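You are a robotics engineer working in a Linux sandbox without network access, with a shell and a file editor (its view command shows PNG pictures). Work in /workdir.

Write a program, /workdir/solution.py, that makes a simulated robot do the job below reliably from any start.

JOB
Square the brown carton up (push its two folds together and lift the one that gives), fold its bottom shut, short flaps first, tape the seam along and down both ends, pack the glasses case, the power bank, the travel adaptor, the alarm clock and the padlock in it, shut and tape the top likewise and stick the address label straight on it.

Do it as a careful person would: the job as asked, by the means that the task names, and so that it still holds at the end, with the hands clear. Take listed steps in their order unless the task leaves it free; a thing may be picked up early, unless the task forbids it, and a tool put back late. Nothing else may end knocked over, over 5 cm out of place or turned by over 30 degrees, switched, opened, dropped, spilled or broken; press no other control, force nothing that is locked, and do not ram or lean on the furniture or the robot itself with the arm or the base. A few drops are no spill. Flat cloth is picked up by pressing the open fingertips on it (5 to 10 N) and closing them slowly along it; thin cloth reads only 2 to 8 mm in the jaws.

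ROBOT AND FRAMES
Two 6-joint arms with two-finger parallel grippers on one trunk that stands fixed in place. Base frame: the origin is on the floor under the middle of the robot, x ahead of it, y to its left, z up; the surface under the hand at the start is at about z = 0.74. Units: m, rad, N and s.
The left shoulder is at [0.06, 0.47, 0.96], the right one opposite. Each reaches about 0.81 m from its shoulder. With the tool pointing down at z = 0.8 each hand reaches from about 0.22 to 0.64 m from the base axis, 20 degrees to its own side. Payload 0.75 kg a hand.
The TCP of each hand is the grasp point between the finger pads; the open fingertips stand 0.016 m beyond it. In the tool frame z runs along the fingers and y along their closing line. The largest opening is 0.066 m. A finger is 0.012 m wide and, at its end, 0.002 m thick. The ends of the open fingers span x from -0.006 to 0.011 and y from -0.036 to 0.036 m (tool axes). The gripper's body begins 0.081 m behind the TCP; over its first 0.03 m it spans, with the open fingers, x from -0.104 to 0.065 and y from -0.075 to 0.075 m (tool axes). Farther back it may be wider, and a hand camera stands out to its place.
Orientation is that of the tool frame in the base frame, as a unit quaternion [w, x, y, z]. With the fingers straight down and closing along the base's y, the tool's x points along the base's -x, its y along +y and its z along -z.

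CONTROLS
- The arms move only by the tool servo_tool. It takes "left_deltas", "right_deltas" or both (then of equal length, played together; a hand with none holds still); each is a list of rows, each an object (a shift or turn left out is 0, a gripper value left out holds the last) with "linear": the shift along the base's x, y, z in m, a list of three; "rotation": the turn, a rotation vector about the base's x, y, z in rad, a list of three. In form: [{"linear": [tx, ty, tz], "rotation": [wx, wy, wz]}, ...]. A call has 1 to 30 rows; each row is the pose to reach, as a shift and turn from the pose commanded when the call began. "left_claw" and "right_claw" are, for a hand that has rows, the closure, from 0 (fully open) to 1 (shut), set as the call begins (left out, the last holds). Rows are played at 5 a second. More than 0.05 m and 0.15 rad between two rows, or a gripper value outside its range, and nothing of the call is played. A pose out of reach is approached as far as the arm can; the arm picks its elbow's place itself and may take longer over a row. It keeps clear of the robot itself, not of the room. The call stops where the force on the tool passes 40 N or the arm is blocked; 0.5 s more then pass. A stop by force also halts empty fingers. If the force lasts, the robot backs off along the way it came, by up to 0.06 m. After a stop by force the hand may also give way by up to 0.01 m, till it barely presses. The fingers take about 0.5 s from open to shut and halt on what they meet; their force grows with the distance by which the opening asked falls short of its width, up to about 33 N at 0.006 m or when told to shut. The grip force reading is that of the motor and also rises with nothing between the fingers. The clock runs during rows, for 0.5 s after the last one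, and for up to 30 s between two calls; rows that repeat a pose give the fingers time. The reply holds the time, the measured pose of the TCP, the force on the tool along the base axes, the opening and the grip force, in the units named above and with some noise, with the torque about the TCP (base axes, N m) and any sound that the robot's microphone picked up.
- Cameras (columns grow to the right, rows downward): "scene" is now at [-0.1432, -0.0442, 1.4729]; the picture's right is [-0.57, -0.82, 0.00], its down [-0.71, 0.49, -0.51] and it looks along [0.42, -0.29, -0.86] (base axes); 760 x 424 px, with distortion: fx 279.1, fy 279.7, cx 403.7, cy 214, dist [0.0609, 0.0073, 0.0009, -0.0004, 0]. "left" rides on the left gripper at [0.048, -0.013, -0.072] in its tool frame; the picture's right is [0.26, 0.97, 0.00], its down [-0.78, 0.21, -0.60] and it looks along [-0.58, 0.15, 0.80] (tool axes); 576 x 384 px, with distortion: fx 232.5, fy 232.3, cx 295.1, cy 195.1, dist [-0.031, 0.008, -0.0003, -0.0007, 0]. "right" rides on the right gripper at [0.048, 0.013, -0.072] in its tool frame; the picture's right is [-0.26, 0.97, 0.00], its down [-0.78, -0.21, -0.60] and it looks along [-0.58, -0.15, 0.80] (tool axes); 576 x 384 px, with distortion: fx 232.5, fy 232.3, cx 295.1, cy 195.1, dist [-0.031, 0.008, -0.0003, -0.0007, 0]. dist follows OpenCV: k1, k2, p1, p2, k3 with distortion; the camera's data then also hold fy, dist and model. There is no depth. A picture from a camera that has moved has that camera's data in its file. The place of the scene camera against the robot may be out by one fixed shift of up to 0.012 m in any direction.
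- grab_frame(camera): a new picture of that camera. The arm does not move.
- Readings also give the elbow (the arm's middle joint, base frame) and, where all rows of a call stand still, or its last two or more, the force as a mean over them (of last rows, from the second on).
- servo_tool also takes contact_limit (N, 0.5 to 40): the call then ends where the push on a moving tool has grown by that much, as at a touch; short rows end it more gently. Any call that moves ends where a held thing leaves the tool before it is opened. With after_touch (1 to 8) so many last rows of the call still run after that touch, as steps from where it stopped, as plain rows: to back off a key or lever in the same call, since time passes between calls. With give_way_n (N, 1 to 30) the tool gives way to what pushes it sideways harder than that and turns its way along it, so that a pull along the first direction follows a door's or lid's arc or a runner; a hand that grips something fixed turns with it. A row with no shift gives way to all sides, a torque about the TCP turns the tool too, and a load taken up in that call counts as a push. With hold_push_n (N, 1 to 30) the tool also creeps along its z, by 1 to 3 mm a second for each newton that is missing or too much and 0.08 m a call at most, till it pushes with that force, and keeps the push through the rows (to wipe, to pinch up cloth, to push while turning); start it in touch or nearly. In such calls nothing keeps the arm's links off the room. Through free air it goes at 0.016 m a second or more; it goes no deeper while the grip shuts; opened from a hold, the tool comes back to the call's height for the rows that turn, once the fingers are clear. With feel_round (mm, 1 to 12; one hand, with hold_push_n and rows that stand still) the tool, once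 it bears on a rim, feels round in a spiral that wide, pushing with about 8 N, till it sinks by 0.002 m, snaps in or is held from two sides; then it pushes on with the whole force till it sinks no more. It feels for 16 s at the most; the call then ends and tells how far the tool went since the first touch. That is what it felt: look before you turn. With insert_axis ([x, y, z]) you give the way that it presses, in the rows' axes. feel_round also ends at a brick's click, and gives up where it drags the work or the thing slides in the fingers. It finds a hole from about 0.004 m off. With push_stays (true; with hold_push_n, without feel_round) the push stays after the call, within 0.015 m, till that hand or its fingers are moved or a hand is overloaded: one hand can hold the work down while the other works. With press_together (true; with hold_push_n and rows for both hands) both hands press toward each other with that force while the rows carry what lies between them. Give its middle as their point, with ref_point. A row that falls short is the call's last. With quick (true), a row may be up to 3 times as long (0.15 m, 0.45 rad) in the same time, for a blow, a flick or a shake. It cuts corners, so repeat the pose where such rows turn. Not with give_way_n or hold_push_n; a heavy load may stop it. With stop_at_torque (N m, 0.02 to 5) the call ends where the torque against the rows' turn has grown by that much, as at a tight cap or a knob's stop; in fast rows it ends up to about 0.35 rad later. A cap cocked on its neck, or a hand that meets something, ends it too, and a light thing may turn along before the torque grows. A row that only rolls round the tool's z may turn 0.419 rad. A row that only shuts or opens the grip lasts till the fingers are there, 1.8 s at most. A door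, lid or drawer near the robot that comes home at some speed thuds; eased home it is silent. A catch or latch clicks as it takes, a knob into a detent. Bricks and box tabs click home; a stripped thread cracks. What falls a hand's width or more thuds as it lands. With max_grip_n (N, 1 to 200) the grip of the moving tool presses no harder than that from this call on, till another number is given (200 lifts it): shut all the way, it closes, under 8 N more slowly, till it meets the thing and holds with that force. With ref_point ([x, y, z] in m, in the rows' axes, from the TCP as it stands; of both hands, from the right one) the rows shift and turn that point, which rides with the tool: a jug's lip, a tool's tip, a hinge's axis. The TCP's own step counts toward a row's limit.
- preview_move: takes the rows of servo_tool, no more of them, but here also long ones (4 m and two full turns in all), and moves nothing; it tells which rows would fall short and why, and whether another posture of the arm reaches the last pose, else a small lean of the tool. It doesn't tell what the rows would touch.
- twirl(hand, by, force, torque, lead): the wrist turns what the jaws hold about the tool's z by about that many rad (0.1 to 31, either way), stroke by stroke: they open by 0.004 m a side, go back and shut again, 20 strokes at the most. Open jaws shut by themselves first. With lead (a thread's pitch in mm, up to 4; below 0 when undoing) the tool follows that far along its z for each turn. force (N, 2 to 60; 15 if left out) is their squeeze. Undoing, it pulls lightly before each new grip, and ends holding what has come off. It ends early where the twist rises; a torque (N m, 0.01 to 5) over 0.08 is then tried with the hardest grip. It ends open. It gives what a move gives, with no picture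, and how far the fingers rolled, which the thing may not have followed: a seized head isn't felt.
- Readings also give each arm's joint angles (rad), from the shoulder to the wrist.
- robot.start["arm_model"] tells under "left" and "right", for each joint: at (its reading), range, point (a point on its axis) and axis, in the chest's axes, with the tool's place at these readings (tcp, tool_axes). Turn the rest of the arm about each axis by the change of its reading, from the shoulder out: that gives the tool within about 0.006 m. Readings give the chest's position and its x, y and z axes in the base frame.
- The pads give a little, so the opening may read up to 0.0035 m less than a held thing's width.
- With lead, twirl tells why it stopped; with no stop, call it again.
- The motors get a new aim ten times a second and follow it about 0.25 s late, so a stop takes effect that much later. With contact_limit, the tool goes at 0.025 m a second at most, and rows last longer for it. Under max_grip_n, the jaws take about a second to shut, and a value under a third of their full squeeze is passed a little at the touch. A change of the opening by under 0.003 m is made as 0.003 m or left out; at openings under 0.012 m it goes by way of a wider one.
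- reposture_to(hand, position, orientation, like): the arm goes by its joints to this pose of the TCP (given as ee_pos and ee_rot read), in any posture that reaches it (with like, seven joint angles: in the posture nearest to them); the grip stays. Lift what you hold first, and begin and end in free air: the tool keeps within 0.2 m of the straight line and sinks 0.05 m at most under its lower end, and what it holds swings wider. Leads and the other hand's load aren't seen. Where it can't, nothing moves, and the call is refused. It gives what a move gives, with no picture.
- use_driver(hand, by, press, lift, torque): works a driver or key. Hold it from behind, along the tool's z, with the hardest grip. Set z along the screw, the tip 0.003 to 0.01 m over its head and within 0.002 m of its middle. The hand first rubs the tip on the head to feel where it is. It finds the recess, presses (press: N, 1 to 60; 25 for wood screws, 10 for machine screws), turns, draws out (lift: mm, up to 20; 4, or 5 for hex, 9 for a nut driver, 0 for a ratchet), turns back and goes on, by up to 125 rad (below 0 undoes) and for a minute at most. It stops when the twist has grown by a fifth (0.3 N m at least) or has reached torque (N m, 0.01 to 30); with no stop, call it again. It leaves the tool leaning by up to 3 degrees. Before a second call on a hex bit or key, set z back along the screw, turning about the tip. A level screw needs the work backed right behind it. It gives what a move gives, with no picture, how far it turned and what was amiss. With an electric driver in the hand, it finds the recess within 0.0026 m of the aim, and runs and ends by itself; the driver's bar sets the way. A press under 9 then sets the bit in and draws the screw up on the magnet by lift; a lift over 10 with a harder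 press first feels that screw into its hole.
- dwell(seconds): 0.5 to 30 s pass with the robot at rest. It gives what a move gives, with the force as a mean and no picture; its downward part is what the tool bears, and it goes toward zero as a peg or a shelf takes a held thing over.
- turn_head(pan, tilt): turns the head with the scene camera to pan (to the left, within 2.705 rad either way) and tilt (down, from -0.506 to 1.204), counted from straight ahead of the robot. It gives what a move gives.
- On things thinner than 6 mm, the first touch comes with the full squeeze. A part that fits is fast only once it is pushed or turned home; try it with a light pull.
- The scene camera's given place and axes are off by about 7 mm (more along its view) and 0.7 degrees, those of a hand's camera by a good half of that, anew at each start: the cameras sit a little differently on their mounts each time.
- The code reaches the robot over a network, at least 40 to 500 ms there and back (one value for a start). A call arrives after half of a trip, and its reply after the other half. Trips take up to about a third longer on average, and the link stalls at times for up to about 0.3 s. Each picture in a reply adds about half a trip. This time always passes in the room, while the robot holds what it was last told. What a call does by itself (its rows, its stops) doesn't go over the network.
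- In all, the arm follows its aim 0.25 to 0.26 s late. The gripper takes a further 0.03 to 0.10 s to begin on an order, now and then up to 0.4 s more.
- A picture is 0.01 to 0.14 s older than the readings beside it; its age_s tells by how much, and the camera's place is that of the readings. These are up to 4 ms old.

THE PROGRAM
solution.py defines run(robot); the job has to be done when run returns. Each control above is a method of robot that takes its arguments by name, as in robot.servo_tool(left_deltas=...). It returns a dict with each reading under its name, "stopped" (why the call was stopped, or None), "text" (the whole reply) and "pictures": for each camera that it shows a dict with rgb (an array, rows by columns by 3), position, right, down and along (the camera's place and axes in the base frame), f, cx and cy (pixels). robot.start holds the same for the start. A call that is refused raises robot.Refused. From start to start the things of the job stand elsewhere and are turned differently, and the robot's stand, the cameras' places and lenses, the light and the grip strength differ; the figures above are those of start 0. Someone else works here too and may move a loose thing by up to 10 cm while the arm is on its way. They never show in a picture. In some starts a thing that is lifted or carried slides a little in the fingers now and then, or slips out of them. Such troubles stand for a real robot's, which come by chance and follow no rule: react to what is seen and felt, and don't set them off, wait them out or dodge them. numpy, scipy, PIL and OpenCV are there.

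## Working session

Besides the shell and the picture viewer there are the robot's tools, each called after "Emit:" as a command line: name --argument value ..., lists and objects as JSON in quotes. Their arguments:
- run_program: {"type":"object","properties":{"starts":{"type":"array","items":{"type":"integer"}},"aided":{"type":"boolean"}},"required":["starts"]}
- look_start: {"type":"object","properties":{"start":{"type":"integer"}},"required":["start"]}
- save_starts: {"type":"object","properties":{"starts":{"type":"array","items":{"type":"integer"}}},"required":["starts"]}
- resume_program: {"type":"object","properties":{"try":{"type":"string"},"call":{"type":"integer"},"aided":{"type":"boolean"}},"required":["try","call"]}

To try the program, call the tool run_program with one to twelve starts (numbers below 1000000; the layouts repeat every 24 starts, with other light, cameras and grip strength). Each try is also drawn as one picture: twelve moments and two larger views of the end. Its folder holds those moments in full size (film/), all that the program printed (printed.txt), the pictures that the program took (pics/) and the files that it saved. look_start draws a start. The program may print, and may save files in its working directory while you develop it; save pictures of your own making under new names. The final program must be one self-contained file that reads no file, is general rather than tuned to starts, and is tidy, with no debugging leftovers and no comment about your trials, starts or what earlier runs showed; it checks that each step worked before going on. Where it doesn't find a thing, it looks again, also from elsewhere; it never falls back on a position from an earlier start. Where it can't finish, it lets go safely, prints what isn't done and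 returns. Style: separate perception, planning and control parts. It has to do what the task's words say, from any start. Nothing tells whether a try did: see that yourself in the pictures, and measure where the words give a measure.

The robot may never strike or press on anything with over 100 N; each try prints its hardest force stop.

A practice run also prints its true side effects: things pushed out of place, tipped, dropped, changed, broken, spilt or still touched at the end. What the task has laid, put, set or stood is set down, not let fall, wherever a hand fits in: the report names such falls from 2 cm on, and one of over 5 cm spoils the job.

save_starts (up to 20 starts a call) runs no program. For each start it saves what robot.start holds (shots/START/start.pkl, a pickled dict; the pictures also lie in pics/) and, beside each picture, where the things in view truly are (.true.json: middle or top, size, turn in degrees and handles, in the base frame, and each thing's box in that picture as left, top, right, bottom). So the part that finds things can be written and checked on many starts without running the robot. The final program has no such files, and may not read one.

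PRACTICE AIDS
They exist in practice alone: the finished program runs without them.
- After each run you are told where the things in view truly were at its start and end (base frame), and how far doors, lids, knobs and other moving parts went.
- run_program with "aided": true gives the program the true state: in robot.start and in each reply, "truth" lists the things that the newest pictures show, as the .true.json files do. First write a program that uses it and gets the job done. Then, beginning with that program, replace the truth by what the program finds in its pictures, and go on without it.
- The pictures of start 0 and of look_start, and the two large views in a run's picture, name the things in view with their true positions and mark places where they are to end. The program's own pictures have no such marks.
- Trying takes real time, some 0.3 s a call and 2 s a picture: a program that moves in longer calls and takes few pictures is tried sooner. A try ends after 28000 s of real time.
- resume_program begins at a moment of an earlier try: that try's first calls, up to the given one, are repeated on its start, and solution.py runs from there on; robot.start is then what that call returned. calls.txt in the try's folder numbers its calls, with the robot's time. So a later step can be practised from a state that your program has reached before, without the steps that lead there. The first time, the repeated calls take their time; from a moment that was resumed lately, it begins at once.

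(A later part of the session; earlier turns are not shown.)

```bash
cd /workdir; cat src/40_* src/42_* src/44_* src/46_*
```

```text
# ======================================================================== planning

JOINT_REACH = vec(0.5, 0.5, 0.4, 0.15, 0.2, 0.1)      # about how far the hand goes per rad of each joint
ROBOT_BODY = [Block(BASE, (-0.5, 0.18), (-0.59, 0.59), (0, 0.835))] + [
    Block(Frame(0.06, y, 0), (-0.07, 0.06), (-0.06, 0.06), (0, 1.0)) for y in (0.47, -0.47)]


def clearance(side, q, hand, blocks, other=None):
    """Least distance of the arm from the blocks and from the other arm's balls, for each posture."""
    centres, radii = arm_balls(side, q, hand)
    gaps = np.min([block.distance(centres) for block in blocks], 0) - radii
    if other is not None:
        apart = norm(centres[..., None, :] - other[0], axis=-1) - other[1]
        gaps = np.minimum(gaps, apart.min(-1) - radii)
    return gaps.min(-1)


def filled_in(poses, step=0.03, angle=0.12):
    """The straight ways between poses, cut into short steps."""
    dense = [poses[0]]
    for a, b in zip(poses, poses[1:]):
        n = int(max(norm(b[0] - a[0]) / step, norm(rotvec_of(b[1] @ a[1].T)) / angle)) + 1
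        dense += between(a, b, np.arange(1, n + 1) / n)
    return dense


def best_postures(side, p, R, now=None):
    """For motions given as poses (..., steps), the slack and the postures with the better of the two wrist postures."""
    pairs = inverse(side, p, R)
    paths = follow(pairs[..., None, :, :, :], pairs[..., 0, :, :])
    room = slack(paths)
    merit = room if now is None else np.minimum(room, 0.15) - 0.002 * np.abs(paths[..., 0, :] - now).sum(-1)
    first = merit[..., 0] > merit[..., 1]
    return np.where(first, room[..., 0], room[..., 1]), np.where(first[..., None, None], paths[..., 0, :, :], paths[..., 1, :, :])


def plan_route(start, goal, gap, margin):
    """Postures from start to goal whose joining lines keep gap(postures) above the margin."""
    ends = np.array([start, goal])
    gaps_at_ends = gap(ends)

    def free(q):
        away = norm((q[:, None] - ends) * JOINT_REACH, axis=-1)
        return gap(q) > np.minimum(margin, (gaps_at_ends - 0.002 + 0.2 * away).min(1))

    def line_is_free(a, b):
        n = int(norm((b - a) * JOINT_REACH) / 0.012) + 2
        return free(a + np.linspace(0, 1, n)[:, None] * (b - a)).all()

    if line_is_free(start, goal):
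        return ends
    random = np.random.default_rng(0)
    nodes, tested = ends, {(0, 1): False}
    for spread in (0.12, 0.25, 0.4, 0.6, 0.9):
        along = np.clip(random.uniform(-0.4, 1.4, (90, 1)), 0, 1)
        noise = random.normal(size=(90, 6)) * vec(0.6, 1, 1, 0.7, 1, 0.5) - vec(0, 0.8, 0, 0, 0, 0)
        new = np.clip(start + along * (goal - start) + spread * noise, JOINT_LOW + 0.1, JOINT_HIGH - 0.1)
        new = new[new[:, 2] > ELBOW_BENT]
        nodes = np.r_[nodes, new[free(new)]]
        cost = norm((nodes[:, None] - nodes) * JOINT_REACH, axis=-1) + 0.05
        for (i, j), is_free in tested.items():
            if not is_free:
                cost[i, j] = cost[j, i] = np.inf
        for _ in range(250):
            length, previous = dijkstra(cost, indices=1, return_predecessors=True)
            if not np.isfinite(length[0]):
                break
            route = [0]
            while route[-1] != 1:
                route.append(previous[route[-1]])
            for i, j in zip(route, route[1:]):
                edge = min(i, j), max(i, j)
                if edge not in tested:
                    tested[edge] = line_is_free(nodes[i], nodes[j])
                if not tested[edge]:
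                    cost[i, j] = cost[j, i] = np.inf
                    break
            else:
                return nodes[route]
    raise Trouble('the arm finds no free way')


# ======================================================================== planning: the hands' poses
#
# These poses are given in the carton's frame: x (W) points away from the robot, y (U) to the left along the seam.
# `end` is +1 for the left short side and -1 for the right; `side` is +1 for the far long side and -1 for the near.

END_OF = {'left': 1, 'right': -1}

# the tube's shear, the push that brings its folds together, and the push down on the fold that rises
SQUARING = ((2, 18, 0), (8, 18, 0), (14, 15, 1), (25, 10, 1.5), (45, 6, 2), (60, 6, 4), (75, 6, 7), (90, 4, 4),
            (105, 5, 6), (120, 3, 7), (133, 3, 5))
# the carton's turn about U and the height of its middle, to stand it up and to turn it over
STANDING_UP = ((0, 0.86), (25, 0.905), (50, 0.925), (75, 0.912), (90, 0.897), (90, 0.883))
TURNING_OVER = ((0, 0.897), (20, 0.928), (45, 0.938), (70, 0.932), (100, 0.905), (130, 0.888), (155, 0.865),
                (180, 0.83), (180, 0.805), (180, 0.792))
# the roller's u and height over the top, the gun's tilt, and its push along U and up
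TAPE_START = ((-0.1405, -0.036, 50, 5, 0), (-0.1405, -0.022, 50, 5, 1), (-0.1405, -0.008, 45, 5, 1),
              (-0.14, 0.006, 32, 3, 1), (-0.132, 0.013, 20, 2.5, 0), (-0.12, 0.012, 8, 1.5, -2.5),
              (-0.11, 0.012, 0, 1.5, -6), (-0.09, 0.012, -6, 1.5, -6), (-0.04, 0.012, -9, 1.5, -6),
              (0.02, 0.012, -12, 1.5, -6))
TAPE_END = ((0.06, 0.012, -18, 1.5, -6), (0.09, 0.012, -26, 1.5, -6), (0.115, 0.012, -35, 1, -6),
            (0.125, 0.012, -52, 0, -3), (0.134, 0.011, -56, 0, -1), (0.139, 0.005, -59, -1, 0),
            (0.14, -0.002, -60, -3, 0), (0.1405, -0.012, -63, -6, -1), (0.1405, -0.03, -63, -6, -1.5),
            (0.1405, -0.05, -63, -6, -1.5))
# each item's lane (far or near) and u in the carton, the end that the hand's camera faces, and the hand's tilt
PLACES = {'glasses case': (-1, -0.043, -1, 0), 'power bank': (1, -0.068, -1, 8), 'travel adaptor': (1, 0.012, 1, 0),
          'alarm clock': (-1, 0.066, 1, 9), 'padlock': (1, 0.066, 1, 9)}
GUN_GRIP = vec(-0.037, -0.017, -0.007)         # where the TCP lies in the gun's frame
GUN_LEAN, GUN_DROOP = 44, 50                   # the hand's lean toward the handle as it takes the gun, and once it hangs


def on_flat_carton(side, frame, gap=0.0):
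    """An open hand pressed on the flat carton, leaning toward its shoulder."""
    point = vec(-0.04, 0.06, 0.75 + gap) if side == 'left' else vec(-0.02, -0.17, 0.752 + gap)
    return tip_at(point, tool(heading(frame.world(point) - SHOULDER[side]) - frame.yaw, 45 if side == 'left' else 70))


def at_low_fold(back=0.0):
    """The left fingertips on the table against the flat carton's left fold."""
    return tip_at(vec(-0.02, 0.1255 + back, TABLE_Z + 0.002), tool(-68, 51, -90))


def at_rising_fold(shear, back=0.0):
    """The right fingers overhanging the fold that rises. Past square, the left hand's rail holds the wall back."""
    slide = 0.12 * np.tan(rad(max(shear - 88, 0)))
    point = vec(0, -0.1215 - 0.1965 * cos(shear) - slide - back, 0.737 + 0.1965 * sin(shear))
    return tip_at(point, tool(90, np.interp(shear, (20, 70, 90, 130), (85, 120, 112, 95))), vec(-0.006, 0, 0.016))


def standing_up(end, angle, z, gap=0.0):
    """An open hand on a short wall of the tube, which has been turned up by an angle."""
    T = turn(Y, angle)
    return tip_at(z * Z + T @ vec(0, end * (HALF_U + gap), 0.025), T @ tool(-90 * end, 0, 90 * (end > 0)))


def turning_over(end, angle, z, gap=0.0):
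    """An open hand on a short wall; it comes from above before the turn and after it."""
    pitch = np.interp(angle, (0, 45, 120, 180), (-22, 0, 0, 25))
    return tip_at(vec(0, end * (HALF_U + BOARD / 2 + gap), z), turn(Y, 180 - angle) @ tool(-90 * end, pitch))


def flap_axes(outward, angle):
    """The directions along a flap that is folded in by an angle, and out of its outer face."""
    return cos(angle) * Z - sin(angle) * outward, cos(angle) * outward + sin(angle) * Z


def on_short_flap(end, angle, top, gap=0.0):
    along, out = flap_axes(end * Y, angle)
    point = vec(0, end * HALF_U, top - 1.5 * BOARD) + 0.06 * along + (0.005 + gap) * out
    return tip_at(point, tool(-90 * end, np.interp(angle, (0, 100, 125), (28, 30, 53))))


def fork(top, height, u=0.0):
    """The open right hand over the gap between the short flaps, with a fingertip for each."""
    return tip_at(vec(-0.005, u, top - BOARD + height), tool(0, 76))


def on_long_flap(side, angle, top, radius, u, gap):
    along, out = flap_axes(side * X, angle)
    return vec(side * HALF_W, u, top - BOARD / 2) + radius * along + gap * out


def pinching(side, angle, top, u=0.103):
    """The left hand's hold on a long flap's left corner."""
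    return tip_at(on_long_flap(side, angle, top, 0.08, u, 0), turn(Y, -side * angle) @ tool(-90, 12))


def pressing_near_flap(angle, top, gap=0.0):
    return tip_at(on_long_flap(-1, angle, top, 0.06, -0.02, 0.005 + gap), tool(0, 60))


def straddling(angle, top, gap=0.0):
    """The open left hand's far finger on the far flap; at 90 degrees it has a finger on each side of the seam."""
    point = on_long_flap(1, angle, top, np.interp(angle, (40, 90), (0.075, 0.066)), 0.09, 0.005 + gap)
    return tip_at(point - 0.0335 * X, tool(-90, np.interp(angle, (40, 90), (42, 34))))


def anchoring(top, gap=0.0):
    """The left hand on the far left corner, out of the gun's way."""
    return tip_at(vec(0.088, 0.112, top + 0.002 + gap), tool(-116, 18))


def grasping(yaw, pitch, lean=0, back=0.0):
    """A hold on an item, in the item's frame; the jaws close across its length if yaw is 0 or 180."""
    R = turn(Z, yaw) @ turn(X, lean) @ tool(0, pitch)
    point, _ = tip_at((TABLE_Z + 0.005 + 0.02 * abs(sin(lean))) * Z, R, vec(0.0037, 0, 0.016 * sin(pitch)))
    return point * (0, 0, 1) - (0.0037 * R[:, 0]) * (1, 1, 0) + back * unit(Z - R[:, 2]), R


def stowing(name):
    """The right hand's way from over the open carton down to an item's place; it leans to keep off the flaps."""
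    lane, u, end, tilt = PLACES[name]
    R = turn(Y, -15 * lane) @ turn(X, tilt * end) @ tool(-90 * end, 90)
    entry = vec(0.024 * lane, end * (0.02 + 0.09 * sin(tilt)), FLOOR)
    point = vec(0.046 * lane, u, FLOOR + 0.028 + ITEMS[name].length / 4 * sin(tilt)) - 0.0037 * R[:, 0]
    return [(entry + 0.245 * Z, R), (entry + 0.08 * Z, R), (point + 0.045 * Z, R), (point, R)]


def gun_in_hand(lean):
    """The hand's axes in the gun's frame."""
    return tool(0, 90 - lean, 180)


def taping(u, height, tilt, top, lean=GUN_DROOP):
    """The pose that puts the gun's roller over the seam's line."""
    ahead = sin(tilt) * Y - cos(tilt) * Z
    gun = np.column_stack([ahead, np.cross(-X, ahead), -X])
    return vec(0, u, top + height) + gun @ (GUN_GRIP - ROLLER), gun @ gun_in_hand(lean)


def gun_balls():
    """Balls that fill the held gun, in the tool frame."""
    balls = np.array([(0.04, 0.011, 0, 0.053), (0.105, -0.03, 0, 0.028), (0.135, -0.04, 0, 0.02), (-0.02, -0.017, 0, 0.022),
                      (-0.06, -0.017, 0, 0.02), (-0.1, -0.017, 0, 0.02), (-0.135, -0.017, 0, 0.02)])
    return np.c_[(balls[:, :3] - GUN_GRIP) @ gun_in_hand(GUN_DROOP), balls[:, 3]]


# ======================================================================== planning: where the carton is worked on

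class Stage:
    """What one stage of the work needs: the hands' motions, and room and table for the carton, in its frame."""

    def __init__(self, motions, body, feet):
        self.motions = [(side, *stacked(filled_in(poses, 0.04, 0.16))) for side, poses in motions]
        self.body, self.feet = body, np.array([(w, u, TABLE_Z) for w, u in feet])

    def __add__(self, other):
        both = Stage([], np.r_[self.body, other.body], np.r_[self.feet, other.feet][:, :2])
        both.motions = self.motions + other.motions
        return both

    def rate(self, sites, table, blocks, floor=-0.5):
        """For sites (x, y, yaw), how well the stage can be done there: 1 is amply, 0 barely."""
        R, origin = about(2, rad(sites[:, 2])), np.c_[sites[:, :2], np.zeros(len(sites))]
        feet = origin[:, None] + self.feet @ R.swapaxes(1, 2)
        score = -Block(BASE, table[:2], table[2:4], (0, 2)).distance(feet).max(1) / 0.02
        live = score > floor
        body = origin[live, None] + self.body @ R[live].swapaxes(1, 2)
        score[live] = np.minimum(score[live], np.min([block.distance(body).min(1) for block in blocks], 0) / 0.02)
        for clear in (False, True):
            for side, p, axes in self.motions:
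                live = score > floor
                room, paths = best_postures(side, origin[live, None] + p @ R[live].swapaxes(1, 2), R[live, None] @ axes)
                rating = clearance(side, paths, hand_balls(), blocks).min(1) / 0.015 if clear else room / 0.15
                score[live] = np.minimum(score[live], rating)
        return score

    def swept(self, site):
        """Balls (x, y, z, radius) that the carton and the arms pass through at a site."""
        balls = [np.c_[site.world(self.body), np.full(len(self.body), 0.015)]]
        for side, p, axes in self.motions:
            centres, radii = arm_balls(side, best_postures(side, site.world(p), site.R @ axes)[1], hand_balls())
            balls.append(np.c_[centres.reshape(-1, 3), np.tile(radii, len(centres))])
        return np.concatenate(balls)


def slab(w, u, z, step=0.03):
    """Points that fill a level rectangle."""
    ws, us = (np.linspace(low, high, int((high - low) / step) + 2) for low, high in (w, u))
    return np.array([(a, b, z) for a in ws for b in us])


FOOTPRINT = slab((-0.102, 0.102), (-0.129, 0.129), TABLE_Z + 0.01)
FLAT_PRINT = slab((-0.148, 0.148), (-0.32, 0.13), TABLE_Z + 0.01)
STANDING_FEET = ((-0.06, -0.12), (-0.06, 0.12))


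def squaring_stage():
    rising = [at_rising_fold(2, 0.02)] + [at_rising_fold(shear) for shear, _, _ in SQUARING]
    motions = [('left', [shifted(at_low_fold(0.02), 0.04 * Z), at_low_fold()]), ('right', rising)]
    motions += [(side, [shifted(standing_up(end, *step), -0.03 * Y) for step in ((0, 0.84),) + STANDING_UP[:2]])
                for side, end in END_OF.items()]
    return Stage(motions, FLAT_PRINT, ((-0.06, -0.32), (-0.06, 0.14)))


def standing_up_stage():
    return Stage([(side, [standing_up(end, *step) for step in STANDING_UP] + [standing_up(end, *STANDING_UP[-1], 0.03)])
                  for side, end in END_OF.items()], FOOTPRINT, STANDING_FEET)


def closing_stage(top):
    motions = [(side, [on_short_flap(end, 0, top, 0.03)] + [on_short_flap(end, angle, top) for angle in (0, 60, most)])
               for side, end, most in (('left', 1, 100), ('right', -1, 118))]
    motions += [('left', [pinching(side, 0, top, 0.15)] + [pinching(side, angle, top) for angle in (0, 40, 78)])
                for side in (1, -1)]
    motions += [('right', [fork(top, 0.1), fork(top, 0)]), ('right', [pressing_near_flap(78, top, 0.05)]),
                ('left', [straddling(37, top, 0.02), straddling(90, top)])]
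    return Stage(motions, FOOTPRINT, ((-0.07, -0.11), (-0.07, 0.11)))


def taping_stage(top):
    gun = [taping(-0.18, -0.03, 50, top)] + [taping(*step[:3], top) for step in TAPE_START + TAPE_END]
    return Stage([('right', gun + [taping(0.15, -0.05, -35, top)]), ('left', [straddling(90, top)]),
                  ('left', [anchoring(top)])], FOOTPRINT, ((-0.025, 0.09), (0, 0.12)))


def turning_stage():
    return Stage([(side, [turning_over(end, *TURNING_OVER[0], 0.03)] + [turning_over(end, *step) for step in TURNING_OVER])
                  for side, end in END_OF.items()], FOOTPRINT, STANDING_FEET)


def packing_stage():
    return Stage([('right', stowing(name)) for name in ITEMS], FOOTPRINT, STANDING_FEET)


SITES = np.array(list(product(np.arange(0.3, 0.58, 0.01), np.arange(-0.42, -0.05, 0.015), range(-10, 55, 5))))


def choose_site(stage, table, blocks, near):
    """The best site for a stage; among ample ones, the nearest to a frame."""
    for floor in (0.5, 0, -1, -9):
        score = stage.rate(SITES, table, blocks, floor)
        if score.max() > floor:
            break
    return Frame(*SITES[np.argmax(np.minimum(score, 1) - norm((SITES - near.numbers) * (1, 1, 0.003), axis=1))])


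def plan_sites(table, blocks, flat):
    """For each stage of the work, the stage and a site that is near to the neighbouring stage's."""
    right_of_middle = Frame(0.42, -0.27, 25)
    plan = {}
    for name, stage, near in (('tape bottom', taping_stage(HIGH_TOP), right_of_middle),
                              ('shut bottom', closing_stage(HIGH_TOP), 'tape bottom'),
                              ('stand up', standing_up_stage(), 'shut bottom'), ('square', squaring_stage(), flat),
                              ('turn over', turning_stage(), 'tape bottom'),
                              ('pack', turning_stage() + packing_stage(), Frame(0.42, -0.3, 12)),
                              ('tape top', taping_stage(LOW_TOP), right_of_middle),
                              ('shut top', closing_stage(LOW_TOP), 'tape top')):
        plan[name] = stage, choose_site(stage, table, blocks, plan[near][1] if near in plan else near)
    return plan


def frames_between(a, b, count):
    ends = np.array([a.numbers, (b.x, b.y, a.yaw + wrap(b.yaw - a.yaw))])
    return [Frame(*values) for values in np.linspace(*ends, count)]


def plan_slide(start, goal, body, table, blocks):
    """Frames along which a carton with these body points slides past the blocks."""
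    halfway = frames_between(start, goal, 3)[1]

    def way(bend):
        middle = Frame(*(halfway.numbers + bend))
        return frames_between(start, middle, 4) + frames_between(middle, goal, 4)[1:]

    def merit(bend):
        points = np.array([frame.world(body) for frame in way(bend)[1:]])
        room = min(min(block.distance(points).min() for block in blocks), halfway.x + bend[0] - table[0] - 0.05)
        return min(room, 0.02) - 0.05 * norm(bend * (1, 1, 0.003))

    swing = wrap(goal.yaw - start.yaw) / 2
    return way(max(np.array(list(product((0, -0.025, -0.05), (0, -0.03, 0.03), (0, -swing, swing)))), key=merit))


# ======================================================================== planning: moving items about

SPOTS = np.array(list(product(np.arange(0.24, 0.63, 0.02), np.arange(-1.04, 0.46, 0.02), range(0, 360, 30))))
Carry = namedtuple('Carry', 'merit side hold spot')


def holds(name, for_packing=False):
    """The ways to hold an item, as (yaw, pitch, lean), the plainest first."""
    yaws = (0, 180) if ITEMS[name].length > 1.5 * ITEMS[name].width or name == 'padlock' else (0, 90, 180, 270)
    if for_packing:
        return [(yaw, 90, 0) for yaw in yaws if name != 'padlock' or yaw == 180]
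    return sorted(product(yaws, (90, 75, 60, 45, 105, 120), (0, -12, 12)), key=awkwardness)


def awkwardness(hold):
    return abs(hold[1] - 90) / 200 + abs(hold[2]) / 50


def holding_stage(side, name, hold):
    block = item_block(name, BASE)
    body = slab(*np.c_[block.centre - block.half, block.centre + block.half][:2], TABLE_Z + 0.01, 0.05)
    return Stage([(side, [grasping(*hold, 0.07), grasping(*hold)])], body, body[:, :2])


def rate_holds(side, name, options, spots, table, blocks):
    """For each spot, the rating of the best of these holds."""
    return np.max([holding_stage(side, name, hold).rate(spots, table, blocks, 0) for hold in options], 0)


def rate_hold_here(side, name, hold, frame, fixed, loose):
    """How well an item can be taken where it lies; the fingers may brush the loose things beside it."""
    p, R = stacked(frame.poses([grasping(*hold, 0.07), grasping(*hold, 0.03), grasping(*hold)]))
    room, path = best_postures(side, p, R)
    brush = clearance(side, path, hand_balls(ITEMS[name].width + 0.01), loose + fixed).min()
    return min(room / 0.15, clearance(side, path, hand_balls(), fixed).min() / 0.005, 1) + min(brush, 0.003) / 0.015 - 0.2


def out_of_the_way(name, spots, swept):
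    """Which spots keep an item clear of the balls that the work sweeps through."""
    item = ITEMS[name]
    low = swept[swept[:, 2] - swept[:, 3] < TABLE_Z + item.height + 0.015]
    body = holding_stage('left', name, holds(name)[0]).body
    points = np.c_[spots[:, :2], np.zeros(len(spots))][:, None] + body @ about(2, rad(spots[:, 2])).swapaxes(1, 2)
    distance, nearest = KDTree(low[:, :2]).query(points[..., :2])
    return (distance - low[nearest, 3]).min(1) > 0.015


def plan_carry(name, frame, worth, table, fixed, loose):
    """The best way to bring an item to one of SPOTS, whose worth is given for each hand; None if there is none."""
    best = Carry(0, None, None, None)
    for side, values in worth.items():
        spots, values = SPOTS[values > 0], values[values > 0]
        here = [(rate_hold_here(side, name, hold, frame, fixed, loose), hold) for hold in holds(name)]
        here = sorted((entry for entry in here if entry[0] > -0.3), key=lambda entry: awkwardness(entry[1]) - entry[0])
        for rating, hold in here[:10] if len(spots) else ():
            there = holding_stage(side, name, hold).rate(spots, table, fixed + loose, 0.3)
            way = norm(spots[:, :2] - frame.numbers[:2], axis=1) + np.abs(wrap(spots[:, 2] - frame.yaw)) / 1000
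            merit = np.where(there > 0.3, values + rating + np.minimum(there, 1) - awkwardness(hold) - way, 0)
            if merit.max() > best.merit:
                best = Carry(merit.max(), side, hold, Frame(*spots[merit.argmax()]))
    return best if best.side else None


def plan_move(name, frame, wanted, table, fixed, loose):
    """A carry to a spot that is wanted, or else to one from which the other hand can go on."""
    carry = plan_carry(name, frame, dict.fromkeys(SIDES, wanted), table, fixed, loose)
    if carry is None:
        plain = [hold for hold in holds(name) if hold[1] in (90, 60) and not hold[2]]
        worth = {side: 3.0 * (rate_holds(other, name, plain, SPOTS, table, fixed + loose) > 0.7)
                 for side, other in (SIDES, SIDES[::-1])}
        carry = plan_carry(name, frame, worth, table, fixed, loose)
    if carry is None:
        raise Trouble(f'there is no way to move the {name}')
    return carry


def calibration_postures(side, target, view, now, blocks, count=7):
    """Postures, as different as may be, from which this view's camera sees a point on the table."""
    p0, R0 = forward(side, view.reading)
    eye, ray = R0.T @ (view.told[0] - p0), R0.T @ view.told[1] @ unit(vec(0, -0.15, 1))
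    head, pitch, roll, distance = np.random.default_rng(1).uniform((-180, 5, -180, 0.2), (180, 100, 180, 0.42), (6000, 4)).T
    R = about(2, rad(head)) @ about(1, rad(90 + pitch)) @ about(2, rad(roll))
    p = target - (R @ ray) * distance[:, None] - R @ eye
    keep = (p[:, 2] > 0.89) & (p[:, 2] < 1.1) & (p[:, 0] > 0.25) & ((R @ ray)[:, 2] < -0.55)
    q = inverse(side, p[keep], R[keep]).reshape(-1, 6)
    q = q[(slack(q[:, None]) > 0.2) & (clearance(side, q, hand_balls(), blocks) > 0.04)]
    if len(q) < count:
        raise Trouble(f'the {side} camera gets no good view of the table')
    weights = vec(1, 2, 2, 1, 1, 0.4)
    chosen = [norm((q - now) * weights, axis=1).argmin()]
    while len(chosen) < count:
        chosen.append(norm((q[:, None] - q[chosen]) * weights, axis=-1).min(1).argmax())
    tour = [now]
    while chosen:
        tour.append(q[chosen.pop(np.abs(q[chosen] - tour[-1]).sum(1).argmin())])
    return tour[1:]
```

```bash
cd /workdir; cat src/50_* src/55_* src/60_*
```

```text
# ======================================================================== control

ROW_TIME = 0.2
FORCE_STEP = 2.5                       # most that a push changes from row to row
HOME = {'left': vec(-0.1, -0.5, 1.9, 0, 1.5, 0), 'right': vec(-0.1, -0.5, 1.9, 0, 1.5, 0)}
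AWAY = vec(-0.9, -0.8, 2.15, 0, 1.45, 0)


class Stopped(Trouble):
    """A move ended early: the arm met something, or what it held left the fingers."""


class Arm:
    """One arm's state. Poses and postures here are true ones, not readings."""

    def __init__(self, side):
        self.side = side
        self.offsets = np.zeros(6)     # true joint angles minus their readings
        self.mount = np.zeros(6)       # turn and shift of the hand camera on its mount
        self.push, self.pushing = ZERO, ZERO       # the force wanted, and how far it is built up
        self.push_point = FINGERTIP
        self.load = None               # mass, and its place in the tool frame
        self.held = np.zeros((0, 4))   # balls that fill what the hand holds
        self.direction = np.zeros(6)   # the way that each joint last moved

    def read(self, reply):
        self.reading = np.delete(reply[self.side + '_joint angles'], 2)
        self.read_position = vec(*reply[self.side + '_ee_pos'])
        self.opening = reply[self.side + '_opening']

    @property
    def pose(self):
        p, R = forward(self.side, self.reading + self.offsets)
        return p + self.read_position - forward(self.side, self.reading)[0], R

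    @property
    def aim(self):
        return forward(self.side, self.posture)

    @property
    def balls(self):
        return np.r_[hand_balls(self.opening), self.held]

    def command_for(self, q):
        """The joint command at which the soft joints settle on q, with the load and the push."""
        weight = own_weight(self.side, q)
        p, R = forward(self.side, q)
        loads = [(p + R @ self.push_point, self.pushing, 6)]
        if self.load:
            loads.append((p + R @ self.load[1], 9.81 * self.load[0] * Z, 6))
        friction = 0.00085 * vec(2, 5 + 1.3 * abs(weight[1]), 3 + 1.3 * abs(weight[2]), 3, 3, 3)
        return q - self.offsets - SAG * weight + GIVE * joint_torques(self.side, q, loads) + friction * self.direction

    def step_to(self, q):
        """Advance by one row; gives the pose to command."""
        self.direction = np.clip(self.direction + (q - self.posture) / 0.003, -1, 1)
        change = self.push - self.pushing
        self.pushing = self.pushing + change * min(1, FORCE_STEP / (norm(change) + 1e-9))
        self.posture = q
        return forward(self.side, self.command_for(q))

    def recalibrate(self, offsets, mount):
        self.posture = self.posture + offsets - self.offsets
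        self.offsets, self.mount = offsets, mount

    def settle(self):
        """Take the present place for the aim, as after a stop."""
        self.push, self.pushing, self.direction = ZERO, ZERO, np.zeros(6)
        self.posture = self.reading + self.offsets
        self.commanded = forward(self.side, self.command_for(self.posture))


class Rig:
    """Moves the two arms and takes pictures."""

    def __init__(self, robot):
        self.robot = robot
        self.arms = {side: Arm(side) for side in SIDES}
        self.left, self.right = self.arms['left'], self.arms['right']
        self.blocks = {'table': Block(BASE, (0, 2), (-2, 2), (0, TABLE_Z))}
        self.scene_error = np.zeros(6)
        self.sounds = []
        for arm in self.arms.values():
            arm.read(robot.start)
            arm.settle()

    def call(self, control, **arguments):
        try:
            reply = getattr(self.robot, control)(**arguments)
        except self.robot.Refused as refusal:
            raise Trouble(f'{control} was refused: {refusal}') from refusal
        if 'left_ee_pos' in reply:
            for arm in self.arms.values():
                arm.read(reply)
        self.sounds += [line for line in reply['text'].splitlines() if line.startswith('heard')]
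        return reply

    def heard(self, sound):
        """Whether this was heard since the last time of asking."""
        sounds, self.sounds = self.sounds, []
        return any(sound in line for line in sounds)

    def look(self, camera='scene'):
        picture = self.call('grab_frame', camera=camera)['pictures'][camera]
        if camera == 'scene':
            return View(picture).correct(self.scene_error)
        arm = self.arms[camera]
        return View(picture, arm).correct(arm.mount, arm.offsets)

    def wait(self, seconds):
        self.call('dwell', seconds=seconds)

    def reposture(self, side, q):
        """Go by the joints; this also makes the commanded pose known exactly."""
        arm = self.arms[side]
        arm.commanded = p, R = arm.step_to(q)
        x, y, z, w = Rotation.from_matrix(R).as_quat()
        reply = self.call('reposture_to', hand=side, position=p.tolist(), orientation=[w, x, y, z],
                          like=np.insert(arm.command_for(q), 2, 0).tolist())
        if reply['stopped']:
            arm.settle()
            raise Stopped(reply['stopped'])

    def play(self, paths, claws=None, **options):
        """Play one posture a row for each side in paths, and more rows while a push builds up."""
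        ramp = max(norm(self.arms[side].push - self.arms[side].pushing) for side in paths) / FORCE_STEP
        count = max(int(np.ceil(ramp - 1e-6)), *map(len, paths.values()))
        for first in range(0, count, 30):
            arguments = dict(options)
            for side, path in paths.items():
                arm = self.arms[side]
                poses = [arm.step_to(path[min(i, len(path) - 1)]) for i in range(first, min(first + 30, count))]
                arguments[side + '_deltas'] = [{'linear': (p - arm.commanded[0]).tolist(),
                                                'rotation': rotvec_of(R @ arm.commanded[1].T).tolist()}
                                               for p, R in poses]
                arm.commanded = poses[-1]
                if claws and side in claws:
                    arguments[side + '_claw'] = float(claws[side])
            reply = self.call('servo_tool', **arguments)
            if reply['stopped']:
                for side in paths:
                    self.arms[side].settle()
                raise Stopped(reply['stopped'])

    def move(self, speed=0.15, turn_speed=0.55, claws=None, **goals):
        """Straight moves of one hand or both together, each through a pose or a list of poses."""
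        ways = {side: [self.arms[side].aim] + (goal if isinstance(goal, list) else [goal])
                for side, goal in goals.items()}
        legs = max(map(len, ways.values())) - 1
        ways = {side: way + way[-1:] * (legs + 1 - len(way)) for side, way in ways.items()}
        times = np.cumsum([0] + [1e-4 + max(max(norm(way[i + 1][0] - way[i][0]) / speed,
                                                norm(rotvec_of(way[i + 1][1] @ way[i][1].T)) / turn_speed)
                                            for way in ways.values()) for i in range(legs)])
        rows = np.linspace(0, times[-1], int(times[-1] / ROW_TIME) + 2)[1:]
        progress = np.minimum(np.interp(rows, times, np.arange(legs + 1)), legs - 1e-9)
        paths = {}
        for side, way in ways.items():
            poses = [between(way[int(s)], way[int(s) + 1], [s % 1])[0] for s in progress]
            paths[side] = follow(inverse(side, *stacked(poses)), self.arms[side].posture)
            if slack(np.r_[[self.arms[side].posture], paths[side]]) < -0.4:
                raise Trouble(f'the {side} arm cannot follow a move')
        self.play(paths, claws)

    def hold(self, rows=1, claws=None, sides=SIDES, **options):
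        """Stand still for some rows, while a push changes or the jaws move."""
        self.play({side: [self.arms[side].posture] * rows for side in sides}, claws, **options)

    def grip(self, side, closure, rows=4, **options):
        self.hold(rows, {side: closure}, [side], **options)

    def press(self, rows=1, claws=None, **pushes):
        """Stand still while the hands come to push with these forces."""
        for side, push in pushes.items():
            self.arms[side].push = push
        self.hold(rows, claws, list(pushes))

    def reaches(self, side, poses):
        return best_postures(side, *stacked(filled_in(poses)))[0] > 0.05

    def gap(self, side, ignore=()):
        """A function from postures to their clearance in the room as it is now."""
        other = self.arms[SIDES[side == 'left']]
        blocks = ROBOT_BODY + [block for name, block in self.blocks.items() if name not in ignore]
        balls = arm_balls(other.side, other.posture, other.balls)
        return lambda q: clearance(side, q, self.arms[side].balls, blocks, balls)

    def travel(self, side, goal, then=(), claw=None, pace=1.0, margin=0.025):
        """Go round everything to a posture, or to a pose in the posture that suits the poses after it."""
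        arm = self.arms[side]
        if isinstance(goal, tuple):
            room, path = best_postures(side, *stacked(filled_in([goal, *then])), arm.posture)
            if room < -0.15:
                raise Trouble(f'the {side} arm does not reach')
            goal = path[0]
        route = plan_route(arm.posture, goal, self.gap(side), margin)
        rows = []
        for a, b in zip(route, route[1:]):
            p, R = forward(side, a + np.linspace(0, 1, 41)[:, None] * (b - a))
            steps = np.maximum(norm(np.diff(p, axis=0), axis=1) / 0.04,
                               norm(rotvec_of(R[1:] @ R[:-1].transpose(0, 2, 1)), axis=1) / 0.12)
            steps = np.cumsum(np.r_[0, np.maximum(steps, np.abs(b - a).max() / 40 / 0.2) / pace + 1e-6])
            marks = np.linspace(0, steps[-1], int(steps[-1]) + 2)[1:]
            rows += [a + f * (b - a) for f in np.interp(marks, steps, np.linspace(0, 1, 41))] + [b]
        self.play({side: rows[:-1]}, None if claw is None else {side: claw})
        if np.abs(arm.reading + arm.offsets - goal).max() > 0.4:
            self.reposture(side, goal)


# ======================================================================== what is known of the bench

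class Bench:
    """Keeps track of the table and the things on it from pictures, and tells the rig what is in its way."""

    def __init__(self, rig):
        self.rig = rig
        self.tints = {}                # how each camera renders the table top
        self.table = None
        self.places = {}               # the frames of the carton, the gun, the label and the items on the table

    def look(self, camera='scene'):
        view = self.rig.look(camera)
        if camera not in self.tints:
            self.tints[camera] = table_colour([view])
        view.table_colour = self.tints[camera]
        return view

    def note(self, name, frame, solids=None):
        """Record where a thing is; None if it has left the table. The carton's size comes from its solids."""
        if name == 'carton':
            corners = frame.local(np.concatenate(solids))
            blocks = {name: Block(frame, *np.c_[corners.min(0), corners.max(0)])}
        else:
            shape = {'gun': gun_blocks, 'label': lambda f: {'feeder': feeder_block(f)}}
            blocks = shape.get(name, lambda f: {name: item_block(name, f)})(frame or BASE)
        self.places[name] = frame
        self.rig.blocks.update(blocks)
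        if frame is None:
            for key in blocks:
                del self.rig.blocks[key]

    def blocks(self, *without):
        return ROBOT_BODY + [block for name, block in self.rig.blocks.items() if name not in ('table', *without)]

    def fixed_blocks(self):
        return self.blocks('carton', *ITEMS)

    def area(self, near=None, reach=0.14):
        """The part of the table that is searched: all in front of the card, or what lies round a frame."""
        whole = vec(self.table[0] + 0.005, 0.78, self.table[2] + 0.01, self.table[3] - 0.005)
        if near is None:
            return whole
        return np.clip(vec(near.x - reach, near.x + reach, near.y - reach, near.y + reach), whole[[0, 0, 2, 2]], whole[[1, 1, 3, 3]])

    def find(self, name, view, near=None):
        if name == 'gun':
            return find_gun(view, self.area(near, 0.3))
        if name == 'label':
            return find_label(view, LABEL_Z, self.area(near, 0.2))
        return find_item(view, name, self.area(near, 0.11 + ITEMS[name].length / 2))

    def survey(self, view):
        """Note everything in a picture of the bench as it is set out; gives the names of what it does not show."""
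        found = {name: self.find(name, view) for name in ('gun', 'label', *ITEMS)}
        found['carton'] = find_flat_carton(view, self.table)
        for name, frame in found.items():
            if frame:
                self.note(name, frame, lying_carton(frame, 2))
        card = found['label'] and find_card(view, self.table, found['label'])
        if card:
            self.rig.blocks['card'] = card
        return [name for name in found if name not in self.places]

    def calibrate(self, scene, hands):
        """Correct the arms and cameras by these pictures; whether the result agrees with them."""
        for side, views in hands.items():
            self.tints[side] = table_colour(views)
            for view in views:
                view.table_colour = self.tints[side]
        things = {name: (self.places[name], item_solid(name)[None], ITEM_LOOKS[name][0], is_dark) for name in ITEMS}
        things['label'] = self.places['label'], label_solid(LABEL_Z)[None], either(is_white, is_green), is_purple
        things['carton'] = self.places['carton'], np.array(lying_carton(BASE, 2)), is_board, is_dark
        calibration = Calibration(scene, hands, self.table, things)
        if calibration.solve() < 0.65:
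            return False
        self.table, self.rig.scene_error = calibration.values['table'], calibration.values['scene']
        for side in hands:
            self.rig.arms[side].recalibrate(calibration.values[side, 'offsets'], calibration.values[side, 'mount'])
        return True

    def fit_carton(self, shape, guess, spread, cameras=('scene',), **options):
        """Fit shape(frame, *rest) from a guess (x, y, yaw, *rest) and note it; gives frame, rest and share."""
        views = [self.look(camera) for camera in cameras]
        guesses = np.atleast_2d(guess)
        values, share = max((fit(views, lambda v: shape(Frame(*v[:3]), *v[3:]), guess, spread, is_board, **options)
                             for guess in guesses), key=lambda result: result[1])
        frame = Frame(*values[:3])
        if share > 0.3:
            self.note('carton', frame, shape(frame, *values[3:]))
        return frame, values[3:], share


# ======================================================================== the job: getting ready, moving things

class Preparation:
    """The first steps: look round, calibrate, and make room for the carton."""

    def __init__(self, robot):
        self.rig = Rig(robot)
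        self.bench = Bench(self.rig)
        self.plan = {}                 # for each stage of the work, the stage and its site
        self.origins = {}              # where the gun and the label's feeder stood at first

    @property
    def carton(self):
        return self.bench.places['carton']

    def withdraw(self, *sides):
        """Take the hands out of the scene camera's view."""
        for side in sides or SIDES:
            self.rig.travel(side, AWAY, claw=0)

    def look_round(self):
        rig, bench = self.rig, self.bench
        rig.blocks.update(unknown=Block(BASE, (0, 2), (-2, 2), (0, 0.84)), card=Block(BASE, (0.66, 2), (-2, 2), (0, 1.02)))
        for side, arm in rig.arms.items():
            rig.reposture(side, arm.posture - vec(0, 0.08, 0, 0, 0, 0))
        self.withdraw()
        for pan, tilt in ((-0.25, 0.85), (0.1, 0.95), (-0.6, 0.9), (-0.25, 0.85)):
            rig.call('turn_head', pan=pan, tilt=tilt)
            view = bench.look()
            if bench.table is None:
                bench.table = find_table(view)
            missing = bench.survey(view)
            if not missing and pan == -0.25:
                del rig.blocks['unknown']
                return
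        raise Trouble('not found: ' + ', '.join(missing))

    def calibrate(self):
        rig, bench = self.rig, self.bench
        scene = bench.look()
        bench.survey(scene)
        items = np.mean([bench.places[name].at(0, 0, TABLE_Z) for name in ITEMS], 0)
        targets = {'left': (items + self.carton.at(0, 0.1, TABLE_Z)) / 2, 'right': self.carton.at(0, 0, TABLE_Z)}
        rig.blocks['unknown'] = Block(BASE, (0, 2), (-2, 2), (0, 0.82))
        hands = {side: [] for side in SIDES}
        for side, arm in rig.arms.items():
            for posture in calibration_postures(side, targets[side], rig.look(side), arm.posture, bench.blocks()):
                rig.travel(side, posture)
                hands[side].append(rig.look(side))
            self.withdraw(side)
        del rig.blocks['unknown']
        if not bench.calibrate(scene, hands):
            raise Trouble('the cameras do not agree')
        bench.survey(bench.look())
        self.origins = {name: bench.places[name] for name in ('gun', 'label')}
        self.plan = plan_sites(bench.table, bench.fixed_blocks(), self.carton)

    def relocate(self, name):
        """Look for a thing with the arms out of the way."""
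        self.withdraw()
        frame = self.bench.find(name, self.bench.look())
        if frame is None:
            raise Trouble(f'the {name} is not to be seen')
        self.bench.note(name, frame)

    def take(self, side, name, hold):
        """Look at an item from close by, grasp it and lift it a little."""
        rig, bench, arm = self.rig, self.bench, self.rig.arms[side]
        frame, width = bench.places[name], ITEMS[name].width
        symmetry = 360 if name == 'padlock' else 720 / len(holds(name)) * 9
        rig.travel(side, frame.pose(grasping(*hold, 0.07)), [frame.pose(grasping(*hold))], claw=0)
        for _ in range(3):
            seen = bench.find(name, bench.look(side), frame)
            if seen is None:
                raise Trouble(f'the {name} is not under the hand')
            seen = Frame(seen.x, seen.y, frame.yaw + wrap(seen.yaw - frame.yaw, symmetry))
            bench.note(name, seen)
            (distance, angle), frame = frame.gap(seen), seen
            if distance > 0.03 or angle > 35:
                raise Trouble(f'the {name} is not where it was')
            rig.move(**{side: frame.pose(grasping(*hold, 0.05))}, claws={side: max(1 - (width + 0.016) / MAX_OPENING, 0)})
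            if distance < 0.006 and angle < 6:
                break
        grasp = frame.pose(grasping(*hold))
        rig.move(0.05, **{side: grasp})
        rig.grip(side, 1, 5, max_grip_n=200)
        if not -0.007 < arm.opening - width < 0.005:
            raise Trouble(f'the fingers missed the {name}')
        block = item_block(name, frame)
        points = frame.world(np.array([(w, 0, TABLE_Z + 0.025) for w in block.centre[0] + vec(-1, 0, 1) * (block.half[0] - 0.02)]))
        arm.held = np.c_[(points - grasp[0]) @ grasp[1], np.full(3, 0.025)]
        bench.note(name, None)
        rig.move(0.08, **{side: shifted(grasp, 0.055 * Z)})

    def release(self, side, name):
        arm = self.rig.arms[side]
        if arm.opening < ITEMS[name].width - 0.01:
            raise Trouble(f'the {name} slipped out')
        self.rig.grip(side, max(1 - (arm.opening + 0.016) / MAX_OPENING, 0))
        arm.held = arm.held[:0]

    def carry(self, name, wanted):
        """Bring an item to one of the spots that are wanted, or at least to the other hand."""
        rig, bench = self.rig, self.bench
        loose = [block for other, block in rig.blocks.items() if other in ITEMS and other != name]
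        _, side, hold, spot = plan_move(name, bench.places[name], wanted, bench.table, bench.blocks(*ITEMS), loose)
        self.withdraw(SIDES[side == 'left'])
        self.take(side, name, hold)
        down = spot.pose(grasping(*hold))
        rig.travel(side, shifted(down, 0.05 * Z), [down], margin=0.01)
        rig.move(0.06, **{side: shifted(down, -0.001 * Z)})
        self.release(side, name)
        bench.note(name, spot)
        rig.move(0.1, **{side: spot.pose(grasping(*hold, 0.06))})

    def for_packing(self, name, spots, carton):
        """Which spots let the right hand take an item for packing while the carton stands open in this frame."""
        blocks = self.bench.blocks('carton', name) + [Block(carton, (-0.105, 0.105), (-0.132, 0.132), (0, 0.945))]
        return rate_holds('right', name, holds(name, True), spots, self.bench.table, blocks) > 0.7

    def flat_slide(self):
        return plan_slide(self.carton, self.plan['square'][1], FLAT_PRINT, self.bench.table, self.bench.fixed_blocks())

    def make_room(self):
        """Move the items that lie where the carton or the arms will pass, the easiest first."""
        bench = self.bench
        swept = [stage.swept(site) for stage, site in self.plan.values()]
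        swept += [np.c_[frame.world(FLAT_PRINT), np.full(len(FLAT_PRINT), 0.01)] for frame in self.flat_slide()]
        swept = np.concatenate(swept)
        for _ in range(4 * len(ITEMS)):
            in_the_way = [name for name in ITEMS if not out_of_the_way(name, bench.places[name].numbers[None], swept)[0]]
            if not in_the_way:
                return
            name = max(in_the_way, key=self.ease)
            plain = [hold for hold in holds(name) if hold[1] in (90, 60) and not hold[2]]
            by_left = rate_holds('left', name, plain, SPOTS, bench.table, bench.blocks(name)) > 0.7
            wanted = np.maximum(3.0 * by_left, 4.0 * self.for_packing(name, SPOTS, self.plan['pack'][1]))
            self.carry(name, wanted * out_of_the_way(name, SPOTS, swept + (0, 0, 0, 0.01)))
        raise Trouble('items stay in the way')

    def ease(self, name):
        """How easily an item can be taken; those on the left come first, since the others are handed across."""
        frame, loose = self.bench.places[name], [self.rig.blocks[other] for other in ITEMS if other != name]
        return frame.y + max(rate_hold_here(side, name, hold, frame, self.bench.blocks(*ITEMS), loose) - awkwardness(hold)
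                             for side in SIDES for hold in holds(name))
```

```bash
cd /workdir; cat dev/core.py dev/fake.py dev/lay.py tmp/t3.py dev/ed.py dev/log dev/res; cat dev/data.py
```

```text
"dev access to the src parts, with logging and resume"
import glob,os,sys,pickle,time
import numpy as np
np.set_printoptions(precision=4,suppress=True,linewidth=160)
for _f in sorted(glob.glob('/workdir/src/*.py')): exec(compile(open(_f).read(),_f,'exec'))
exec(compile(open('/workdir/dev/hooks.py').read(),'/workdir/dev/hooks.py','exec'))
"kinematic rehearsal: perfect robot, perception replaced by the bench's own record"
from core import *
import core,traceback
class FR:
    class Refused(Exception): pass
    start=pickle.load(open('/workdir/shots/14/start.pkl','rb'))
class F: t=0; calls=0; log=[]
def call(s,name,**kw):
    F.t+=0.8; F.calls+=1
    for k,h in s.arms.items():
        h.reading=h.posture-h.offsets; h.read_position=forward(k,h.reading)[0]
        if k+'_claw' in kw: h.opening=max(0.066*(1-kw[k+'_claw']),F.width*(kw[k+'_claw']==1 and 'max_grip_n' in kw))
        if k+'_deltas' in kw:
            p=ZERO;Q=np.eye(3); F.t+=0.2*len(kw[k+'_deltas'])/(1+('left_deltas' in kw and 'right_deltas' in kw))
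            for d in kw[k+'_deltas']:
                p2=vec(*d['linear']);Q2=spin(vec(*d['rotation']))
                if norm(p2-p)>0.05 or norm(rotvec_of(Q2@Q.T))>0.15: print('STEP',where(),end=' ')
                p,Q=p2,Q2
    return {'stopped':None,'text':'','pictures':FR.start['pictures']}
def where(): return [f'{f.name}:{f.lineno}' for f in traceback.extract_stack() if '/src/6' in f.filename or '/src/7' in f.filename][-1:]
Rig.call=call; core.save=lambda r:None; F.width=0.04
_play=Rig.play
def play(s,paths,*a,**k):
    for side,p in paths.items():
        sl=slack(np.r_[[s.arms[side].posture],p])
        if sl<-0.02: print(f'SLACK {sl:.2f} {side}',where(),end=' ')
    return _play(s,paths,*a,**k)
Rig.play=play
def find(s,name,view,near=None):
    if name in ITEMS: F.width=ITEMS[name].width
    return s.places[name]
Bench.find=find; Bench.look=lambda s,c='scene':None
def job_for(n,cls):
    L=pickle.load(open('/workdir/tmp/layouts.pk','rb'))[n]; j=cls(FR()); b=j.bench; b.table=L['table']; F.t=F.calls=0
    for k,a in j.rig.arms.items(): a.posture=AWAY.copy(); a.reading=AWAY.copy(); a.settle()
    for k,f in {**L['items'],'gun':L['gun'],'label':L['label']}.items(): b.note(k,f)
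    b.note('carton',L['flat'],lying_carton(L['flat'],2)); j.rig.blocks['card']=L['card']; j.origins={k:b.places[k] for k in('gun','label')}
    f=f'/workdir/tmp/plan{n}.pk'
    if os.path.exists(f) and os.path.getmtime(f)>max(os.path.getmtime(x) for x in glob.glob('/workdir/src/4[24]*')): j.plan=pickle.load(open(f,'rb'))
    else: j.plan=plan_sites(b.table,b.fixed_blocks(),j.carton); pickle.dump(j.plan,open(f,'wb'))
    return j
_pm=plan_move
def pm(name,*a):
    c=_pm(name,*a); print(f'{name.split()[-1][:4]}:{c.side[0]}{c.hold[1]}/{c.hold[2]}>({c.spot.x:.2f},{c.spot.y:.2f})',end=' '); return c
core.plan_move=pm
"layouts from truth + start pictures"
from data import *
def layout(n):
    V=views(f'090_start{n}/my/*scene'); s=shot(n); v=V[0] if V else s; T={**s.truth,**v.truth}; v.table_colour=table_colour([v]); table=find_table(v)
    fr=lambda t,o=0: Frame(*t['centre'][:2],t['yaw']+o)
    L=dict(flat=flat_truth(T),table=table)
    g=find_flat_carton(v,table); bias=(g.origin-L['flat'].origin) if g else ZERO
    table[0]=round((table[0]-bias[0])/0.05)*0.05; table[2:4]-=bias[1]
    lab=fr(T['address label'],90) if 'address label' in T else None
    L['label']=Frame(lab.x,lab.y,wrap(lab.yaw,180)); L['items']={k:fr(T[k],90*(k=='padlock')).moved(w=-0.0135*(k=='padlock')) for k in ITEMS if k in T}
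    L['gun']=find_gun(v,(table[0],0.8,table[2],-0.4)); L['card']=find_card(v,table,L['label']); return L
if __name__=='__main__':
    A=[layout(n) for n in range(24)]
    for n,L in enumerate(A):
        if len(L['items'])<5 or not L['gun'] or not L['card']: print(n,len(L['items']),L['gun'],L['card'])
    pickle.dump(A,open('/workdir/tmp/layouts.pk','wb'))
import sys; sys.path.insert(0,'/workdir/dev')
from fake import *
for n in map(int,sys.argv[1:]):
    t=time.time(); j=job_for(n,Preparation); print(n,end=' ')
    try: j.make_room()
    except Trouble as e: print('TROUBLE',e,end=' ')
    print(round(F.t),'cpu',round(time.time()-t),flush=True)
def sub(f,a,b,n=1):
    import glob
    f=glob.glob('/workdir/src/'+f+'*')[0]; s=open(f).read(); assert a in s,(f,a); open(f,'w').write(s.replace(a,b) if n==0 else s.replace(a,b,n))
def redef(f,name,new):
    "replace a top-level def/class or a method"
    import glob,re
    f=glob.glob('/workdir/src/'+f+'*')[0]; L=open(f).read().split('\n')
    i=[k for k,l in enumerate(L) if re.match(r'\s*(def|class) '+name+r'\b',l)][0]; ind=len(L[i])-len(L[i].lstrip()); j=i+1
    while j<len(L) and (not L[j].strip() or len(L[j])-len(L[j].lstrip())>ind): j+=1
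    while not L[j-1].strip(): j-=1
    if not new:
        while j<len(L) and not L[j].strip(): j+=1
    open(f,'w').write('\n'.join(L[:i]+(new.strip('\n').split('\n') if new else [])+L[j:]))
#!/bin/bash
d=$(ls -dt /workdir/runs/*/ | head -1); echo $d; cat $d/log.txt | sed 's/  */ /g' | sed -E 's/ (back|front|left|right)[BT]=-?0(\.[0-4])? / /g; s/ (back|front|left|right)[BT]=-?0(\.[0-4])? / /g; s/ rows / /; s/\[ /[/g; s/ \]/]/g' | grep -E "${2:-.}" | tail -${1:-100}; cat $d/printed.txt | tail -8
#!/bin/bash
cd /workdir; dev/log ${1:-60}; python3 dev/view.py last ${2:-2} ${3:-1.0} ${@:4}
"offline access to saved pictures"
from core import *
import json
sys.path.insert(0,'/workdir/tmp'); from mont import montage
def load(f):
    f=f.rsplit('.',1)[0]; d=pickle.load(open(f+'.pkl','rb')); p=dict(d['pic'],rgb=cv2.imread(f+'.png')[:,:,::-1]); k=os.path.basename(f).split('_')[1]
    arms={}
    for s in SIDES:
        a=Arm(s)
        if 'arms' in d: a.__dict__.update(d['arms'][s])
        else:
            h=d['hands'][s]; a.reading=h['q']; a.offsets=h.get('off',np.zeros(6)); a.opening=h['open']; a.read_position=h.get('rp',h['p']); a.posture=a.reading+a.offsets
            a.mount={'right':np.r_[rad([-0.41,-0.37,0.13]),0.0047,0.0001,-0.0033],'left':np.r_[rad([-0.14,-0.25,0.33]),0,-0.0003,0.0044]}[s]
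            if 'raw' in p: p.update(p['raw'])
        arms[s]=a
    v=View(p,arms.get(k)); v.correct(arms[k].mount,arms[k].offsets) if k in arms else v.correct(d.get('scene_error',np.zeros(6)))
    v.truth={t['name']:t for t in d['truth'] or []}; v.arms=arms; v.file=f; v.cam=k; return v
def shot(n):
    st=pickle.load(open(f'/workdir/shots/{n}/start.pkl','rb')); v=View(st['pictures']['scene'])
    v.truth={t['name']:t for f in glob.glob(f'/workdir/shots/{n}/pics/*.true.json') for t in json.load(open(f))['things']}; v.cam='scene'; v.start=st; return v
def views(pat): return [load(f) for f in sorted(glob.glob('/workdir/runs/'+pat+'.png'))]
def flat_truth(T):
    t=T['brown carton left wall']; f=Frame(*t['centre'][:2],heading(-vec(*t['axis'])))
    if 'brown carton inside' in T: f=Frame(f.x,f.y,T['brown carton inside']['yaw']+90)
    return f.moved(u=-0.0272)
def draw(v,segs=(),pts=(),k=2,crop=None):
    im=cv2.resize(v.rgb[:,:,::-1].astype(np.uint8),None,fx=k,fy=k,interpolation=cv2.INTER_CUBIC)
    for a,b in segs: cv2.polylines(im,[np.int32(((v.project(np.linspace(a,b,12))+.5)*k-.5)*16)],False,(0,255,0),1,cv2.LINE_AA,4)
    for p in pts: cv2.circle(im,np.int32(((p+.5)*k-.5)*16).tolist(),16,(0,0,255),-1,cv2.LINE_AA,4)
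    if crop is not None:
        c=np.int32(v.project(crop[0])*k); w,h=crop[1]*k,crop[2]*k; im=cv2.getRectSubPix(im,(w,h),(float(c[0]),float(c[1])))
    return im
def show(ims,cols,scale=1): cv2.imwrite('/workdir/tmp/v.png',montage(ims,cols,scale))
def wires(solids):
    segs=[]
    for s in solids:
        if len(s)==8: segs+=[(s[i],s[i|k]) for i in range(8) for k in (1,2,4) if not i&k]
        else: h=ConvexHull(s[:,:2]).vertices; z=s[:,2].max(); segs+=[(vec(*s[a,:2],z),vec(*s[b,:2],z)) for a,b in zip(h,np.roll(h,1))]
    return segs
def bsolid(b): lo,hi=b.centre-b.half,b.centre+b.half; return b.frame.world(brick((lo[0],hi[0]),(lo[1],hi[1]),(max(lo[2],TABLE_Z),hi[2])))
```

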